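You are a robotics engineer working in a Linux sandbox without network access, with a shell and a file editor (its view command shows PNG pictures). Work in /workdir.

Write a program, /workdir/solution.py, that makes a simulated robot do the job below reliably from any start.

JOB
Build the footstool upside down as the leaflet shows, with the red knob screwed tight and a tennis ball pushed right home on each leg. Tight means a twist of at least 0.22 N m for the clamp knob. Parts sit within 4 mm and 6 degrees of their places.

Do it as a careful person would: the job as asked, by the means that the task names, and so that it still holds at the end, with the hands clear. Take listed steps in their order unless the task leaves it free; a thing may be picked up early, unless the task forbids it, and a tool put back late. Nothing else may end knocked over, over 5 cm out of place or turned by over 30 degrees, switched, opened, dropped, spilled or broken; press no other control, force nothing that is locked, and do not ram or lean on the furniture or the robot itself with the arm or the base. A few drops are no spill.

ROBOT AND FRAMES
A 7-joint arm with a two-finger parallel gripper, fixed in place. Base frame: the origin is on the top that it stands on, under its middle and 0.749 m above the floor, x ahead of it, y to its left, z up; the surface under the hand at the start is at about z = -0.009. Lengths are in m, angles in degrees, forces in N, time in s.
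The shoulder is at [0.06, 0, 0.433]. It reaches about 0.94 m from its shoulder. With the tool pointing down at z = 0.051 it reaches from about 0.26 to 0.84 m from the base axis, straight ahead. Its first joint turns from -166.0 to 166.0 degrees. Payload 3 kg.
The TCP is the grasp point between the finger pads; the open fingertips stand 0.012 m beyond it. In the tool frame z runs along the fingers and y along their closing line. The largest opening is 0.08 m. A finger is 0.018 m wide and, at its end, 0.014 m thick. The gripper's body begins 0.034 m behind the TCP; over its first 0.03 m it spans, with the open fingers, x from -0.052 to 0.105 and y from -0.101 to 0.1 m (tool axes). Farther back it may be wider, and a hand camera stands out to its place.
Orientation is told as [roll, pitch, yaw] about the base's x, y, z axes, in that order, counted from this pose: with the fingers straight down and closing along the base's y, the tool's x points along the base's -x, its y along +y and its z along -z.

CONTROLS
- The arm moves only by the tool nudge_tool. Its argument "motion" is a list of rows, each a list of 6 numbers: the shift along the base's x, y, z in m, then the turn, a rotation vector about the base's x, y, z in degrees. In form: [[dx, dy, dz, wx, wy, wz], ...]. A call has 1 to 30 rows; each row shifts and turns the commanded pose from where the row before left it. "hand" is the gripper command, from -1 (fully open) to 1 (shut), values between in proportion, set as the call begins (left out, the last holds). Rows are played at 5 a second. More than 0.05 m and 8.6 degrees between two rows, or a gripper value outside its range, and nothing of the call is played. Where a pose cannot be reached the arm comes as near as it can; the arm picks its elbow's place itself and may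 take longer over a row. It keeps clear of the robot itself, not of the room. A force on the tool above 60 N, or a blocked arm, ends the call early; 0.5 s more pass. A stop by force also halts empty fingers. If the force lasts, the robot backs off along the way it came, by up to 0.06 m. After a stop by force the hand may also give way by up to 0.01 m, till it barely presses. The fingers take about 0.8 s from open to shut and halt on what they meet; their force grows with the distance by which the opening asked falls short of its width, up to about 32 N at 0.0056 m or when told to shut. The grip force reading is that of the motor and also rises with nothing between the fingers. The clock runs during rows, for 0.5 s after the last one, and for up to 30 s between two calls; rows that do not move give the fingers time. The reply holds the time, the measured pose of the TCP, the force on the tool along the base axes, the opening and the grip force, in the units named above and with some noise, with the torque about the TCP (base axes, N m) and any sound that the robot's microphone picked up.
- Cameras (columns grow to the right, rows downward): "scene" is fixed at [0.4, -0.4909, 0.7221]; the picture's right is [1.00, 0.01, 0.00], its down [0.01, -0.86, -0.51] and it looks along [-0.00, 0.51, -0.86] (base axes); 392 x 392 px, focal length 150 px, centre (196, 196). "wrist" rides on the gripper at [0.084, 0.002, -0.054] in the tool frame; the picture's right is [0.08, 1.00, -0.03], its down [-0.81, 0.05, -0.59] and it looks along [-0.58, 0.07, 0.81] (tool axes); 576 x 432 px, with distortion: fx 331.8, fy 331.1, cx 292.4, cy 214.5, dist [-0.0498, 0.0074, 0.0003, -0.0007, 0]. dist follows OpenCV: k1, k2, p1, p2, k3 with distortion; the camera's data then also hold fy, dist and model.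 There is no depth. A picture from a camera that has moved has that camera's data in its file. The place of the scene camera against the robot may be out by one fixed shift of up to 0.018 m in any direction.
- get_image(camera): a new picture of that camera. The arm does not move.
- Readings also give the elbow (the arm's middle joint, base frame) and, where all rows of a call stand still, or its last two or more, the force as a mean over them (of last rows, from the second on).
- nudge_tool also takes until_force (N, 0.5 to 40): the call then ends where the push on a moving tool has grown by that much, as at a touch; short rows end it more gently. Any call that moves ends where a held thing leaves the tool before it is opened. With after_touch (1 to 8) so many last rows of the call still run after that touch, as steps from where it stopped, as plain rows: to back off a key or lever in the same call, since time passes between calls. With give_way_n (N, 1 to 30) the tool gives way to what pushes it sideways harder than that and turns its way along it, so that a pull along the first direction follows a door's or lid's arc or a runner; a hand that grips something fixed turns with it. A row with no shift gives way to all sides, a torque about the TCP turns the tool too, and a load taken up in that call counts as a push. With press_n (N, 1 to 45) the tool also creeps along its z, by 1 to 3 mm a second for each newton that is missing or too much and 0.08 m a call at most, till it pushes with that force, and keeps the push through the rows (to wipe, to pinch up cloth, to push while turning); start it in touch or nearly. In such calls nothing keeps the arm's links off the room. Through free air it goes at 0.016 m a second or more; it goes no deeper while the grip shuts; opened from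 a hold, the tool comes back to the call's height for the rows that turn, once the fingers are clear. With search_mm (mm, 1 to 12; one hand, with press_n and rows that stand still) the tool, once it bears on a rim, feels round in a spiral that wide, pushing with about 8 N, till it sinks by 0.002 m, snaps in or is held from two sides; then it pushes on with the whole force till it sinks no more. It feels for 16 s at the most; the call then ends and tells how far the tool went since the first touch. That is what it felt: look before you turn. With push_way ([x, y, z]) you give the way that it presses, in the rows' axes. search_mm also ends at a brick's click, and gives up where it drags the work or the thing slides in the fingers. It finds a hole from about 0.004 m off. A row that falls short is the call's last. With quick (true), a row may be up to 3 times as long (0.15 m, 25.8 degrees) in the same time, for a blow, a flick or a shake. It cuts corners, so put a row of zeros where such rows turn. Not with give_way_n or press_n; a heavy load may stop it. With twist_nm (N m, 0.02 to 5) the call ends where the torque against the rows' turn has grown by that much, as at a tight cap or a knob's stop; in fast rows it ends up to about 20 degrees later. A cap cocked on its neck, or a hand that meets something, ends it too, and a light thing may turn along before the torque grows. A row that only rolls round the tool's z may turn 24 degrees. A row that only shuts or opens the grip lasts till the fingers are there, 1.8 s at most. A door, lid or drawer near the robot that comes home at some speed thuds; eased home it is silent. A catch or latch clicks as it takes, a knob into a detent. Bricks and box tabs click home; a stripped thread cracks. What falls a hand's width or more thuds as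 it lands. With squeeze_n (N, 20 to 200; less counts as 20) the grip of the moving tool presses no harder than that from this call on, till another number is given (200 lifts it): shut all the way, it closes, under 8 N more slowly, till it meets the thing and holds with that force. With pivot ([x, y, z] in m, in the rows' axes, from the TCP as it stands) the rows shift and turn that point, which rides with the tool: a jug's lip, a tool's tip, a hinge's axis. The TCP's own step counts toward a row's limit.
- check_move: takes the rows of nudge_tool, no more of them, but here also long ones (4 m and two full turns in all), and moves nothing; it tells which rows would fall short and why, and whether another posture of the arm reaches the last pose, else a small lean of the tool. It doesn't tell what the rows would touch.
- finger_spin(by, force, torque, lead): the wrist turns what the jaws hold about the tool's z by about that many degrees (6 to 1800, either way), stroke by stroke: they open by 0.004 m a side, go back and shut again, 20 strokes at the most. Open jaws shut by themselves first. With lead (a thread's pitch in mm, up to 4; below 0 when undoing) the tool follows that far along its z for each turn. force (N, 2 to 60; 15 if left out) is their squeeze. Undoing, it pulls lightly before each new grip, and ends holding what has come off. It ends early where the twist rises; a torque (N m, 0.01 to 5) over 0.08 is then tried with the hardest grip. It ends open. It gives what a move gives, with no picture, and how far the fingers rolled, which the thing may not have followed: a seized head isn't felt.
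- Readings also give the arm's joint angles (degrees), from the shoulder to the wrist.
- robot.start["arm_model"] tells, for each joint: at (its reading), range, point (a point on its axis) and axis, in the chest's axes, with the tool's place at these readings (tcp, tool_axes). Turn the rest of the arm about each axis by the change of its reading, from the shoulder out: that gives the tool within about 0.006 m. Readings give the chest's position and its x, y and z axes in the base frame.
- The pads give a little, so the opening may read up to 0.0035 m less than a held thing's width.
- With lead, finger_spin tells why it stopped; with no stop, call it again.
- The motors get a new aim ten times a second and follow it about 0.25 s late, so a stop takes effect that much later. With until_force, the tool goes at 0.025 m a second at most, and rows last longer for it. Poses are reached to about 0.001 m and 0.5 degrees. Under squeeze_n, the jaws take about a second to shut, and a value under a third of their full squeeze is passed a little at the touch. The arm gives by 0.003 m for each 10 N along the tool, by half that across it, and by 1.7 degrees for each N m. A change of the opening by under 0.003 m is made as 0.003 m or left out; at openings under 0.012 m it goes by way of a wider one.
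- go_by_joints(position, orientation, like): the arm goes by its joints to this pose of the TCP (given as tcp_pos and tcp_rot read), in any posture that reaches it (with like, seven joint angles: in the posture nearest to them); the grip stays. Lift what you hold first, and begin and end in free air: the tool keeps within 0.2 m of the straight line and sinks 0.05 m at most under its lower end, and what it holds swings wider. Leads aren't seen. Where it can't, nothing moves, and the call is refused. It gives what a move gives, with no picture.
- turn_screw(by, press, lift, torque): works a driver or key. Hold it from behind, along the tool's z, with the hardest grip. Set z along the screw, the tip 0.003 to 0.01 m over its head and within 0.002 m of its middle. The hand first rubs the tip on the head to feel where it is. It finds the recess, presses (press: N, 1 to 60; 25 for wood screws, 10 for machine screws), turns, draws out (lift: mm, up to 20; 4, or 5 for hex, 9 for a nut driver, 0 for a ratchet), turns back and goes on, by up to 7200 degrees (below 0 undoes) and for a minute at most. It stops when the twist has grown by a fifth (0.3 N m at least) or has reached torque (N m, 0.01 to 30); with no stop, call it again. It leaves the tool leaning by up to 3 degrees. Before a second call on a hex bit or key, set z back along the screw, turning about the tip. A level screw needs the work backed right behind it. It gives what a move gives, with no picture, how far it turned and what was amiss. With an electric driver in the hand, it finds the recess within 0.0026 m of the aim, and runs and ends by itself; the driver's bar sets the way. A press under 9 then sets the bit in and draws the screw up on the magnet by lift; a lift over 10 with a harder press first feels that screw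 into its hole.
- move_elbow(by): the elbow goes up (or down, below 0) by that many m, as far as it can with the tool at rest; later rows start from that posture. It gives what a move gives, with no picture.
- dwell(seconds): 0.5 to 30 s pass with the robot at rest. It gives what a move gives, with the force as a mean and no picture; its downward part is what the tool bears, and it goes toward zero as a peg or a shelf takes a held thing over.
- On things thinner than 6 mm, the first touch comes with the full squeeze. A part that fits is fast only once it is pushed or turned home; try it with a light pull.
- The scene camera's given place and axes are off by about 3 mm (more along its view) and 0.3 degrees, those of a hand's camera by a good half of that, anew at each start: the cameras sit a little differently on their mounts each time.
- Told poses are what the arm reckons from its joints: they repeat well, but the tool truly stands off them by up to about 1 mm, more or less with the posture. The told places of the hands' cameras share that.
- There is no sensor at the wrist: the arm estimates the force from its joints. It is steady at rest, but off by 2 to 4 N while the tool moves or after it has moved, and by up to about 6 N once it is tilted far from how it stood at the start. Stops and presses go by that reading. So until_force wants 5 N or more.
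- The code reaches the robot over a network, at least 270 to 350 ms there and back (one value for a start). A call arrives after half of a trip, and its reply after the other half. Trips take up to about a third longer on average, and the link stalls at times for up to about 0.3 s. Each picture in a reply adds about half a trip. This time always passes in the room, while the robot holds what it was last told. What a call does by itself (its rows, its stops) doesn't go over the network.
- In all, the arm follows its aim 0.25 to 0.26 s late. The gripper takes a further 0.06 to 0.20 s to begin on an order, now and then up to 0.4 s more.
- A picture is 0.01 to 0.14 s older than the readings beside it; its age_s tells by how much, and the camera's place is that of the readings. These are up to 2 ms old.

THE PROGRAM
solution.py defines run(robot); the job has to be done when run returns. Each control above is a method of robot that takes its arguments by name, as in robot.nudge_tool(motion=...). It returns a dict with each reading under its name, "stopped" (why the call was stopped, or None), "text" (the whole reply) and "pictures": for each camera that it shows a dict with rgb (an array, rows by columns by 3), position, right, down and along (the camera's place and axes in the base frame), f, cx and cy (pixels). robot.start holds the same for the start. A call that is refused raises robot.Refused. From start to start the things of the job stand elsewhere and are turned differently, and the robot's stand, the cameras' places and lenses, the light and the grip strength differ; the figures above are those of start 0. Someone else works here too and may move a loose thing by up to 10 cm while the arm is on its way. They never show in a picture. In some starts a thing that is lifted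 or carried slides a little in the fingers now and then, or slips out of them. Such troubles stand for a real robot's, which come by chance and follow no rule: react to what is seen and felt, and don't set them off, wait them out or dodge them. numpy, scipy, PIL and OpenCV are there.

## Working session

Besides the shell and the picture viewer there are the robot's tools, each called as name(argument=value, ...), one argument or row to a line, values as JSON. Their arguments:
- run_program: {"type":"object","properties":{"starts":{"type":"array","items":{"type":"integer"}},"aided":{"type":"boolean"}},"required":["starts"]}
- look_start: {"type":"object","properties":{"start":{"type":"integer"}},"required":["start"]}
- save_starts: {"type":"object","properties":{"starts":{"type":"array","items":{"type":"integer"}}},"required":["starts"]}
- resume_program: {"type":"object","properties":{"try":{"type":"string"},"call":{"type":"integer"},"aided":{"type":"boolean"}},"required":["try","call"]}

Start 0 reads:
t: 0.0
tcp_pos: [0.5161, 0.2168, 0.2832]
tcp_rot: [0.0, 0.0, 0.0]
wrist_force: [0.0, 0.0, 0.0]
wrist_torque: [0.0, 0.0, 0.0]
finger_gap: 0.08
grasp_force: 0.1
joint angles: [25.7, 5.7, -0.3, 135.8, 0.0, 38.5, 25.4]
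elbow: [0.162, 0.049, 0.7389]
chest position: [-0.0001, -0.0002, 0.433]
chest axes: [[1.0, -0.0002, 0.0], [0.0002, 1.0, 0.0], [0.0, 0.0, 1.0]]
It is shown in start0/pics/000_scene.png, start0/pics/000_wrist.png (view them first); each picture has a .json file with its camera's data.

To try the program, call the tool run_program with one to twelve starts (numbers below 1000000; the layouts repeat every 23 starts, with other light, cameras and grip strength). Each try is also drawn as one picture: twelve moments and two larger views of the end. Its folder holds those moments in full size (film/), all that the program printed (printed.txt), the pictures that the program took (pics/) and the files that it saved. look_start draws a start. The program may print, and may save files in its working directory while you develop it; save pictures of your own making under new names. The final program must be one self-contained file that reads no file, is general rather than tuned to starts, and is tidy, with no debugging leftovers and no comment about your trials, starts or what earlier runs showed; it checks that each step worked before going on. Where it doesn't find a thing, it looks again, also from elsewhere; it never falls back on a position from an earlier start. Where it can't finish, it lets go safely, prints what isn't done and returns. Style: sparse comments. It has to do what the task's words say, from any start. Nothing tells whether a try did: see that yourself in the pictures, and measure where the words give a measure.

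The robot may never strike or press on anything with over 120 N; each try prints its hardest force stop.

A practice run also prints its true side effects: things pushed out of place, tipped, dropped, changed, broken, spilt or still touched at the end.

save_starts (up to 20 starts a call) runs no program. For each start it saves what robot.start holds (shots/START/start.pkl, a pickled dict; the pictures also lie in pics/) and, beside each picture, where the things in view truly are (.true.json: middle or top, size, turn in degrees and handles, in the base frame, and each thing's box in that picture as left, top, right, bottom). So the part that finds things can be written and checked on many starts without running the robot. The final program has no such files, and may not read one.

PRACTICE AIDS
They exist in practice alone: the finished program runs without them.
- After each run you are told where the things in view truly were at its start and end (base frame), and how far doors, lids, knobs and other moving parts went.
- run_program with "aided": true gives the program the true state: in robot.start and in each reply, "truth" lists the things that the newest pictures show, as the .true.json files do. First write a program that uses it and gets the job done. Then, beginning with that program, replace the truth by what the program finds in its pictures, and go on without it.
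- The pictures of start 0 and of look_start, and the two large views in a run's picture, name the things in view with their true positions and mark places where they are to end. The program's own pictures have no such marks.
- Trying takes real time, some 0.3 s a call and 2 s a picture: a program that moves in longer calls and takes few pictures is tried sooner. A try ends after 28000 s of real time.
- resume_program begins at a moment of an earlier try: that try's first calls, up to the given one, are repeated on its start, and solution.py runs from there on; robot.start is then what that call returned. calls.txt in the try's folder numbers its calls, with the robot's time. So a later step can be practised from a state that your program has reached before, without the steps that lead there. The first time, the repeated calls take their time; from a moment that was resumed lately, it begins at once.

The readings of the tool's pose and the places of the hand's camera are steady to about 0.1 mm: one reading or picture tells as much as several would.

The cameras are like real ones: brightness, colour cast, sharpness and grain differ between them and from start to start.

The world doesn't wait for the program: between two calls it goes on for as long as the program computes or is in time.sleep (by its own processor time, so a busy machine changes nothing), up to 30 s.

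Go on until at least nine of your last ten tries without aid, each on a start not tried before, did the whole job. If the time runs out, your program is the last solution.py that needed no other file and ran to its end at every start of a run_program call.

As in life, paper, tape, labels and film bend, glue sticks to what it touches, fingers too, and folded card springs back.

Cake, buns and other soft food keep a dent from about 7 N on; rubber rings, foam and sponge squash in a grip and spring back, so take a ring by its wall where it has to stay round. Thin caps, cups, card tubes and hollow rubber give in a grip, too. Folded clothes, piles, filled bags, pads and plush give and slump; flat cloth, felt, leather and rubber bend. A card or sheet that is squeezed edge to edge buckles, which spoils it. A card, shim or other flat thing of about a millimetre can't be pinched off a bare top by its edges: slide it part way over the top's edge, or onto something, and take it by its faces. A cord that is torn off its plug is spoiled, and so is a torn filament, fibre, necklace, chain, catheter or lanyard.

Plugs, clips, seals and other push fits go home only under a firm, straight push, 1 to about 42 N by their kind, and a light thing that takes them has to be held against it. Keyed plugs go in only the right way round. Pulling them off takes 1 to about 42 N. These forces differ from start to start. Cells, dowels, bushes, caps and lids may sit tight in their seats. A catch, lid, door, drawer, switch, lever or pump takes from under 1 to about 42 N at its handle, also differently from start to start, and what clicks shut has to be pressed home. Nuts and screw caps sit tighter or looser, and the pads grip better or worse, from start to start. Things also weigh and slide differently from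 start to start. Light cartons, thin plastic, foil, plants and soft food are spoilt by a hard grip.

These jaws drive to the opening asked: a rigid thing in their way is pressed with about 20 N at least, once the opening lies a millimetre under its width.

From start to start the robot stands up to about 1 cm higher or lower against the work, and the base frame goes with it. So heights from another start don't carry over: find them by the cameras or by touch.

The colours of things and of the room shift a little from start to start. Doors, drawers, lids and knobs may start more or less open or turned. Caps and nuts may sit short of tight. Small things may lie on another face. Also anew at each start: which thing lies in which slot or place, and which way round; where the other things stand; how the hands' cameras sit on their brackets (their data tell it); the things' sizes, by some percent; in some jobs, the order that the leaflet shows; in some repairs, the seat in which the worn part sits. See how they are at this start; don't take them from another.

```bash
cd /workdir; ls -laR . | head -50; cat start0/pics/*.json; nproc; free -g; python3 -c "import cv2, numpy, scipy; print(cv2.__version__, numpy.__version__, scipy.__version__)"; pip list 2>/dev/null
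```

```text
.:
total 16
drwxr-xr-x  4 agent agent 4096 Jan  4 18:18 .
drwxr-xr-x 22 root  root  4096 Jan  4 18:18 ..
drwxr-xr-x  2 agent agent 4096 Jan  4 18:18 pics
drwxr-xr-x  3 agent agent 4096 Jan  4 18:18 start0

./pics:
total 8
drwxr-xr-x 2 agent agent 4096 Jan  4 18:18 .
drwxr-xr-x 4 agent agent 4096 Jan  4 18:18 ..

./start0:
total 12
drwxr-xr-x 3 agent agent 4096 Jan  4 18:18 .
drwxr-xr-x 4 agent agent 4096 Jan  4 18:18 ..
drwxr-xr-x 2 agent agent 4096 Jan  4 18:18 pics

./start0/pics:
total 600
drwxr-xr-x 2 agent agent   4096 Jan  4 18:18 .
drwxr-xr-x 3 agent agent   4096 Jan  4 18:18 ..
-rw-r--r-- 1 agent agent    191 Jan  1  1970 000_scene.json
-rw-r--r-- 1 agent agent 259401 Jan  1  1970 000_scene.png
-rw-r--r-- 1 agent agent    276 Jan  1  1970 000_wrist.json
-rw-r--r-- 1 agent agent 334154 Jan  1  1970 000_wrist.png
{"position": [0.4, -0.4909, 0.7221], "right": [1.0, 0.0081, 0.0], "down": [0.007, -0.8621, -0.5066], "along": [-0.0041, 0.5066, -0.8622], "f": 149.9, "cx": 196.0, "cy": 196.0, "age_s": 0.066}{"position": [0.4311, 0.2192, 0.3356], "right": [-0.078, 0.9966, 0.0288], "down": [0.8078, 0.0462, 0.5876], "along": [0.5843, 0.0691, -0.8087], "f": 331.8, "cx": 292.4, "cy": 214.5, "fy": 331.1, "dist": [-0.0498, 0.0074, 0.0003, -0.0007, 0], "model": "radial", "age_s": 0.035}2
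               total        used        free      shared  buff/cache   available
Mem:               3           0           3           0           0           3
Swap:              0           0           0
4.12.0 2.3.5 1.16.1
```

View /workdir/start0/pics/000_scene.png

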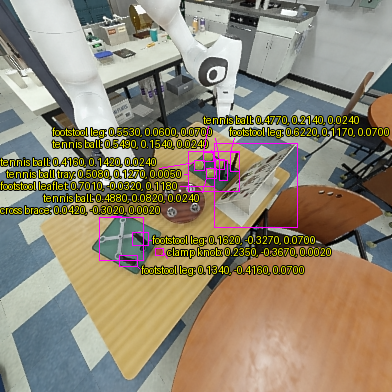

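View /workdir/start0/pics/000_wrist.png

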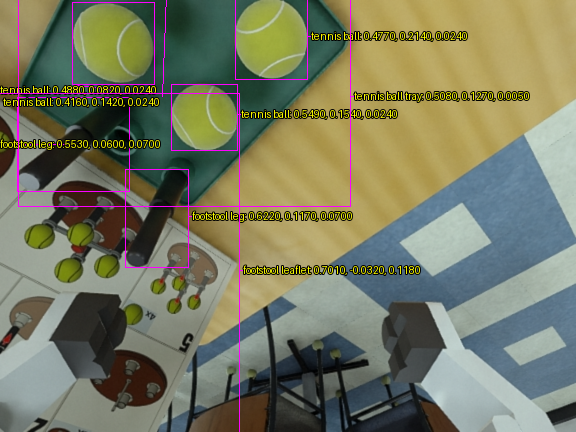

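save_starts(
  starts=[0,1,2,3,4,5,6,7,8,9,10,11],
)

```text
shots/0: start.pkl, pics/000_scene.true.json, pics/000_wrist.true.json
shots/1: start.pkl, pics/000_scene.true.json, pics/000_wrist.true.json
shots/2: start.pkl, pics/000_scene.true.json, pics/000_wrist.true.json
shots/3: start.pkl, pics/000_scene.true.json, pics/000_wrist.true.json
shots/4: start.pkl, pics/000_scene.true.json, pics/000_wrist.true.json
shots/5: start.pkl, pics/000_scene.true.json, pics/000_wrist.true.json
shots/6: start.pkl, pics/000_scene.true.json, pics/000_wrist.true.json
shots/7: start.pkl, pics/000_scene.true.json, pics/000_wrist.true.json
shots/8: start.pkl, pics/000_scene.true.json, pics/000_wrist.true.json
shots/9: start.pkl, pics/000_scene.true.json, pics/000_wrist.true.json
shots/10: start.pkl, pics/000_scene.true.json, pics/000_wrist.true.json
shots/11: start.pkl, pics/000_scene.true.json, pics/000_wrist.true.json
```

look_start(
  start=1,
)

```text
t: 0.0
tcp_pos: [0.4414, 0.3441, 0.324]
tcp_rot: [0.0, 0.0, 0.0]
wrist_force: [0.0, 0.0, 0.0]
wrist_torque: [0.0, 0.0, 0.0]
finger_gap: 0.08
grasp_force: 0.1
joint angles: [41.6, 2.5, 0.4, 132.6, 0.0, 44.9, 42.0]
elbow: [0.1321, 0.065, 0.7451]
chest position: [-0.0, 0.0, 0.433]
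chest axes: [[1.0, 0.0, 0.0], [0.0, 1.0, 0.0], [0.0, 0.0, 1.0]]
pictures: runs/002_start1/pics/000_scene.png, runs/002_start1/pics/000_wrist.png
```

```bash
cd /workdir; ls -R shots/0; cat shots/0/pics/000_scene.true.json; echo; cat shots/0/pics/000_wrist.true.json; python3 -c "
import pickle
d=pickle.load(open('shots/0/start.pkl','rb'))
for k,v in d.items():
    if k=='pictures':
        for c,p in v.items():
            print(c,{a:(b.shape if hasattr(b,'shape') else b) for a,b in p.items()})
    else: print(k,v)
"; python3 --version; python3 -c "import matplotlib" ; python3 -c "import torch"; python3 -c "import sklearn"; python3 -c "import mujoco"; which gcc g++ cc
```

```text
shots/0:
pics
start.pkl

shots/0/pics:
000_scene.json
000_scene.png
000_scene.true.json
000_wrist.json
000_wrist.png
000_wrist.true.json
{"time_s": 0.0, "things": [{"name": "footstool leg", "centre": [0.622, 0.117, 0.07], "size": [0.024, 0.024, 0.15], "yaw": -122.0, "tilt": 0, "foot_top_z": [-0.005, 0.145], "box": [230, 152, 239, 171]}, {"name": "footstool leg", "centre": [0.162, -0.327, 0.07], "size": [0.024, 0.024, 0.15], "yaw": 3.0, "tilt": 0, "foot_top_z": [-0.005, 0.145], "box": [132, 232, 148, 245]}, {"name": "footstool leg", "centre": [0.553, 0.06, 0.07], "size": [0.024, 0.024, 0.15], "yaw": 29.0, "tilt": 0, "foot_top_z": [-0.005, 0.145], "box": [219, 160, 227, 180]}, {"name": "footstool leg", "centre": [0.134, -0.416, 0.07], "size": [0.024, 0.024, 0.15], "yaw": -45.0, "tilt": 0, "foot_top_z": [-0.005, 0.145], "box": [119, 255, 137, 266]}, {"name": "cross brace", "centre": [0.042, -0.302, 0.002], "size": [0.155, 0.155, 0.015], "yaw": -37.0, "tilt": 0, "foot_top_z": [-0.005, 0.01], "box": [99, 217, 143, 260]}, {"name": "tennis ball", "centre": [0.549, 0.154, 0.024], "size": [0.061, 0.061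, 0.058], "yaw": -107.0, "tilt": 0, "foot_top_z": [-0.005, 0.053], "box": [215, 159, 224, 169]}, {"name": "tennis ball", "centre": [0.488, 0.082, 0.024], "size": [0.061, 0.061, 0.058], "yaw": -140.0, "tilt": 0, "foot_top_z": [-0.005, 0.053], "box": [206, 168, 216, 178]}, {"name": "tennis ball", "centre": [0.477, 0.214, 0.024], "size": [0.061, 0.061, 0.058], "yaw": -16.0, "tilt": 0, "foot_top_z": [-0.005, 0.053], "box": [203, 152, 213, 161]}, {"name": "tennis ball", "centre": [0.416, 0.142, 0.024], "size": [0.061, 0.061, 0.058], "yaw": 2.0, "tilt": 0, "foot_top_z": [-0.005, 0.053], "box": [194, 160, 204, 170]}, {"name": "clamp knob", "centre": [0.235, -0.367, 0.002], "size": [0.032, 0.032, 0.022], "yaw": 16.0, "tilt": 0, "foot_top_z": [-0.009, 0.013], "box": [155, 248, 163, 255]}, {"name": "tennis ball tray", "centre": [0.508, 0.127, 0.005], "size": [0.207, 0.263, 0.027], "yaw": -130.0, "tilt": 0, "foot_top_z": [-0.009, 0.018], "box": [188, 151, 239, 191]}, {"name": "footstool leaflet", "centre": [0.701, -0.032, 0.118], "size": [0.402, 0.184, 0.254], "yaw": -132.0, "tilt": 0, "foot_top_z": [-0.009, 0.245], "box": [214, 143, 297, 227]}]}
{"time_s": 0.0, "things": [{"name": "footstool leg", "centre": [0.622, 0.117, 0.07], "size": [0.024, 0.024, 0.15], "yaw": -122.0, "tilt": 0, "foot_top_z": [-0.005, 0.145], "box": [125, 169, 188, 267]}, {"name": "footstool leg", "centre": [0.162, -0.327, 0.07], "size": [0.024, 0.024, 0.15], "yaw": 3.0, "tilt": 0, "foot_top_z": [-0.005, 0.145]}, {"name": "footstool leg", "centre": [0.553, 0.06, 0.07], "size": [0.024, 0.024, 0.15], "yaw": 29.0, "tilt": 0, "foot_top_z": [-0.005, 0.145], "box": [17, 97, 129, 191]}, {"name": "footstool leg", "centre": [0.134, -0.416, 0.07], "size": [0.024, 0.024, 0.15], "yaw": -45.0, "tilt": 0, "foot_top_z": [-0.005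, 0.145]}, {"name": "cross brace", "centre": [0.042, -0.302, 0.002], "size": [0.155, 0.155, 0.015], "yaw": -37.0, "tilt": 0, "foot_top_z": [-0.005, 0.01]}, {"name": "tennis ball", "centre": [0.549, 0.154, 0.024], "size": [0.061, 0.061, 0.058], "yaw": -107.0, "tilt": 0, "foot_top_z": [-0.005, 0.053], "box": [171, 84, 237, 150]}, {"name": "tennis ball", "centre": [0.488, 0.082, 0.024], "size": [0.061, 0.061, 0.058], "yaw": -140.0, "tilt": 0, "foot_top_z": [-0.005, 0.053], "box": [72, 2, 154, 84]}, {"name": "tennis ball", "centre": [0.477, 0.214, 0.024], "size": [0.061, 0.061, 0.058], "yaw": -16.0, "tilt": 0, "foot_top_z": [-0.005, 0.053], "box": [235, -1, 307, 79]}, {"name": "tennis ball", "centre": [0.416, 0.142, 0.024], "size": [0.061, 0.061, 0.058], "yaw": 2.0, "tilt": 0, "foot_top_z": [-0.005, 0.053], "box": [166, -13, 201, -6]}, {"name": "clamp knob", "centre": [0.235, -0.367, 0.002], "size": [0.032, 0.032, 0.022], "yaw": 16.0, "tilt": 0, "foot_top_z": [-0.009, 0.013]}, {"name": "tennis ball tray", "centre": [0.508, 0.127, 0.005], "size": [0.207, 0.263, 0.027], "yaw": -130.0, "tilt": 0, "foot_top_z": [-0.009, 0.018], "box": [18, -13, 350, 206]}, {"name": "footstool leaflet", "centre": [0.701, -0.032, 0.118], "size": [0.402, 0.184, 0.254], "yaw": -132.0, "tilt": 0, "foot_top_z": [-0.009, 0.245], "box": [-4, 93, 239, 442]}]}stopped None
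text t: 0.0
tcp_pos: [0.5161, 0.2168, 0.2832]
tcp_rot: [0.0, 0.0, 0.0]
wrist_force: [0.0, 0.0, 0.0]
wrist_torque: [0.0, 0.0, 0.0]
finger_gap: 0.08
grasp_force: 0.1
joint angles: [25.7, 5.7, -0.3, 135.8, 0.0, 38.5, 25.4]
elbow: [0.162, 0.049, 0.7389]
chest position: [-0.0001, -0.0002, 0.433]
chest axes: [[1.0, -0.0002, 0.0], [0.0002, 1.0, 0.0], [0.0, 0.0, 1.0]]
t 0.0
tcp_pos [0.5161, 0.2168, 0.2832]
tcp_rot [0.0, 0.0, 0.0]
wrist_force [0.0, 0.0, 0.0]
wrist_torque [0.0, 0.0, 0.0]
finger_gap 0.08
grasp_force 0.1
joint angles [25.7, 5.7, -0.3, 135.8, 0.0, 38.5, 25.4]
elbow [0.162, 0.049, 0.7389]
chest position [-0.0001, -0.0002, 0.433]
chest axes [[1.0, -0.0002, 0.0], [0.0002, 1.0, 0.0], [0.0, 0.0, 1.0]]
scene {'position': (3,), 'right': (3,), 'down': (3,), 'along': (3,), 'f': 149.9, 'cx': 196.0, 'cy': 196.0, 'age_s': 0.066, 'rgb': (392, 392, 3)}
wrist {'position': (3,), 'right': (3,), 'down': (3,), 'along': (3,), 'f': 331.8, 'cx': 292.4, 'cy': 214.5, 'fy': 331.1, 'dist': (5,), 'model': 'radial', 'age_s': 0.035, 'rgb': (432, 576, 3)}
arm_model {'at': [25.72, 5.67, -0.28, 135.81, 0.05, 38.53, 25.41], 'range': [[-164.0, 164.0], [-99.0, 99.0], [-164.0, 164.0], [6.0, 174.0], [-164.0, 164.0], [-33.0, 179.0], [-209.0, 119.0]], 'point': [[0.06, 0.0, 0.0], [0.06, 0.0, 0.0], [0.0881, 0.0136, 0.3145], [0.1623, 0.0488, 0.3063], [0.4366, 0.1791, 0.0572], [0.4366, 0.1791, 0.0572], [0.516, 0.2169, -0.0498]], 'axis': [[0.0, 0.0, 1.0], [-0.4339, 0.9009, 0.0], [0.0891, 0.0429, 0.9951], [-0.4295, 0.9031, -0.0005], [0.5625, 0.2671, -0.7825], [-0.429, 0.9033, 0.0], [-0.0002, -0.0001, -1.0]], 'slides': [False, False, False, False, False, False, False], 'tcp': [0.516, 0.2169, -0.1498], 'tool_axes': [[-1.0, 0.0002, 0.0002], [0.0002, 1.0, -0.0001], [-0.0002, -0.0001, -1.0]]}
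Python 3.13.15Traceback (most recent call last):
  File "<string>", line 1, in <module>
    import matplotlib
ModuleNotFoundError: No module named 'matplotlib'
Traceback (most recent call last):
  File "<string>", line 1, in <module>
    import torch
ModuleNotFoundError: No module named 'torch'
Traceback (most recent call last):
  File "<string>", line 1, in <module>
    import sklearn
ModuleNotFoundError: No module named 'sklearn'
which: no gcc in (/usr/local/sbin:/usr/local/bin:/usr/sbin:/usr/bin:/sbin:/bin)
which: no g++ in (/usr/local/sbin:/usr/local/bin:/usr/sbin:/usr/bin:/sbin:/bin)
which: no cc in (/usr/local/sbin:/usr/local/bin:/usr/sbin:/usr/bin:/sbin:/bin)
```

View /workdir/runs/002_start1/pics/000_scene.png

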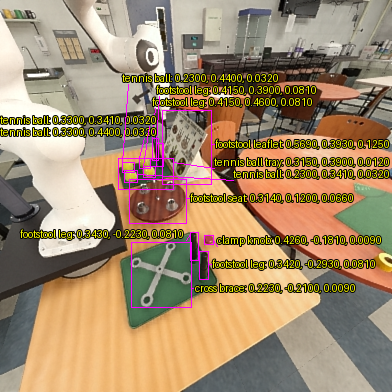

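View /workdir/runs/002_start1/pics/000_wrist.png

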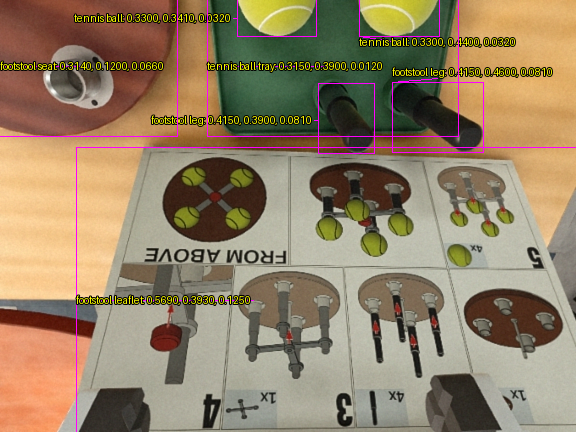

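save_starts(
  starts=[12,13,14,15,16,17,18,19,20,21,22],
)

```text
shots/12: start.pkl, pics/000_scene.true.json, pics/000_wrist.true.json
shots/13: start.pkl, pics/000_scene.true.json, pics/000_wrist.true.json
shots/14: start.pkl, pics/000_scene.true.json, pics/000_wrist.true.json
shots/15: start.pkl, pics/000_scene.true.json, pics/000_wrist.true.json
shots/16: start.pkl, pics/000_scene.true.json, pics/000_wrist.true.json
shots/17: start.pkl, pics/000_scene.true.json, pics/000_wrist.true.json
shots/18: start.pkl, pics/000_scene.true.json, pics/000_wrist.true.json
shots/19: start.pkl, pics/000_scene.true.json, pics/000_wrist.true.json
shots/20: start.pkl, pics/000_scene.true.json, pics/000_wrist.true.json
shots/21: start.pkl, pics/000_scene.true.json, pics/000_wrist.true.json
shots/22: start.pkl, pics/000_scene.true.json, pics/000_wrist.true.json
```

```bash
cd /workdir; mkdir -p tmp dev; cat > dev/mont.py <<'E'
import pickle,cv2,numpy as np,json
for nm,rng in (('a',range(0,12)),('b',range(12,23))):
    ims=[];w=[]
    for s in rng:
        d=pickle.load(open(f'shots/{s}/start.pkl','rb'))
        im=d['pictures']['scene']['rgb'][...,::-1].copy()
        print(s,im.shape,d['pictures']['scene']['f'],d['pictures']['scene']['position'],d['pictures']['wrist']['rgb'].shape,d['pictures']['wrist']['f'],d['tcp_pos'],d['tcp_rot'],d['chest position'])
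        im=cv2.resize(im,(480,480))
        cv2.putText(im,str(s),(5,25),0,1,(0,0,255),2); ims.append(im)
        im=cv2.resize(d['pictures']['wrist']['rgb'][...,::-1].copy(),(480,360));cv2.putText(im,str(s),(5,25),0,1,(0,0,255),2); w.append(im)
    while len(ims)<12: ims.append(ims[0]*0); w.append(w[0]*0)
    cv2.imwrite(f'tmp/scene_{nm}.png',np.vstack([np.hstack(ims[i:i+4]) for i in (0,4,8)]))
    cv2.imwrite(f'tmp/wrist_{nm}.png',np.vstack([np.hstack(w[i:i+4]) for i in (0,4,8)]))
E
python3 dev/mont.py
```

```text
0 (392, 392, 3) 149.9 [ 0.4    -0.4909  0.7221] (432, 576, 3) 331.8 [0.5161, 0.2168, 0.2832] [0.0, 0.0, 0.0] [-0.0001, -0.0002, 0.433]
1 (392, 392, 3) 166.3 [ 0.2258 -0.4883  0.5746] (432, 576, 3) 359.6 [0.4414, 0.3441, 0.324] [0.0, 0.0, 0.0] [-0.0, 0.0, 0.433]
2 (392, 392, 3) 147.8 [ 0.0545 -0.4895  0.5709] (432, 576, 3) 367.7 [0.5133, 0.2232, 0.2637] [0.0, 0.0, 0.0] [-0.0, 0.0, 0.433]
3 (392, 392, 3) 131.4 [0.3973 0.498  0.5592] (432, 576, 3) 365.2 [0.1791, 0.3671, 0.2749] [-0.1, 0.0, -0.1] [0.0, 0.0, 0.4331]
4 (392, 392, 3) 175.9 [0.2279 0.6385 0.7331] (432, 576, 3) 330.0 [0.4545, 0.1692, 0.2482] [0.0, 0.0, -0.1] [-0.0, -0.0, 0.433]
5 (392, 392, 3) 135.6 [0.0572 0.497  0.571 ] (432, 576, 3) 325.2 [0.3363, 0.4212, 0.3285] [0.0, -0.2, 0.4] [0.0, -0.0, 0.4329]
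6 (392, 392, 3) 179.2 [0.2247 0.6393 0.5672] (432, 576, 3) 363.1 [0.3027, 0.4461, 0.3384] [0.0, 0.0, -0.1] [0.0001, 0.0001, 0.433]
7 (392, 392, 3) 160.0 [0.2249 0.4898 0.7259] (432, 576, 3) 354.1 [0.4878, -0.2707, 0.3241] [0.0, 0.0, 0.0] [-0.0, -0.0001, 0.433]
8 (392, 392, 3) 175.8 [ 0.2142 -0.646   0.7296] (432, 576, 3) 379.2 [-0.1526, -0.5063, 0.3357] [0.0, 0.0, 0.1] [0.0002, 0.0, 0.4329]
9 (392, 392, 3) 155.9 [ 0.0535 -0.4877  0.5723] (432, 576, 3) 344.5 [0.4678, 0.2807, 0.3301] [0.0, 0.0, 0.0] [-0.0001, 0.0002, 0.433]
10 (392, 392, 3) 195.3 [0.3951 0.6446 0.7249] (432, 576, 3) 348.9 [-0.0583, 0.547, 0.2939] [0.0, -0.1, 0.1] [-0.0, 0.0, 0.433]
11 (392, 392, 3) 148.3 [0.4014 0.6352 0.7341] (432, 576, 3) 397.3 [0.4303, -0.3379, 0.3227] [0.0, 0.0, 0.0] [-0.0001, 0.0001, 0.433]
12 (392, 392, 3) 155.8 [0.2255 0.6419 0.7316] (432, 576, 3) 396.2 [0.4583, -0.1575, 0.3062] [0.0, 0.0, -0.1] [0.0001, -0.0001, 0.4331]
13 (392, 392, 3) 155.1 [0.0562 0.6406 0.5676] (432, 576, 3) 381.7 [0.3948, 0.2831, 0.2458] [0.0, -0.1, -0.1] [0.0001, -0.0001, 0.4329]
14 (392, 392, 3) 157.2 [0.2258 0.4854 0.5783] (432, 576, 3) 367.2 [0.4792, -0.0771, 0.2763] [0.0, 0.0, -0.1] [0.0001, 0.0, 0.4332]
15 (392, 392, 3) 159.2 [0.3981 0.4884 0.7329] (432, 576, 3) 316.0 [0.3399, -0.3722, 0.2587] [0.0, 0.0, 0.0] [-0.0001, 0.0001, 0.4331]
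16 (392, 392, 3) 190.6 [0.4014 0.642  0.7272] (432, 576, 3) 387.2 [0.3113, 0.3723, 0.3238] [0.1, 0.0, 0.0] [0.0, 0.0002, 0.4328]
17 (392, 392, 3) 131.4 [0.3982 0.6412 0.5641] (432, 576, 3) 315.4 [0.4765, 0.0884, 0.291] [0.0, 0.1, 0.0] [-0.0, -0.0, 0.4328]
18 (392, 392, 3) 155.1 [0.4028 0.4891 0.726 ] (432, 576, 3) 324.8 [0.542, -0.0209, 0.2488] [0.0, 0.0, 0.0] [0.0, -0.0, 0.433]
19 (392, 392, 3) 154.4 [0.2281 0.4899 0.5668] (432, 576, 3) 345.6 [0.4557, 0.1667, 0.3247] [0.0, 0.0, -0.1] [0.0, -0.0002, 0.4331]
20 (392, 392, 3) 172.7 [0.0567 0.4939 0.5694] (432, 576, 3) 389.1 [0.2705, 0.4094, 0.347] [0.0, 0.0, 0.0] [0.0001, -0.0, 0.4329]
21 (392, 392, 3) 195.7 [0.0576 0.6454 0.7251] (432, 576, 3) 381.9 [0.3383, 0.3076, 0.3365] [-0.1, 0.0, -0.1] [-0.0001, -0.0, 0.433]
22 (392, 392, 3) 175.2 [0.2267 0.644  0.7273] (432, 576, 3) 362.0 [0.51, 0.231, 0.3487] [0.0, 0.0, -0.1] [-0.0, -0.0001, 0.4329]
```

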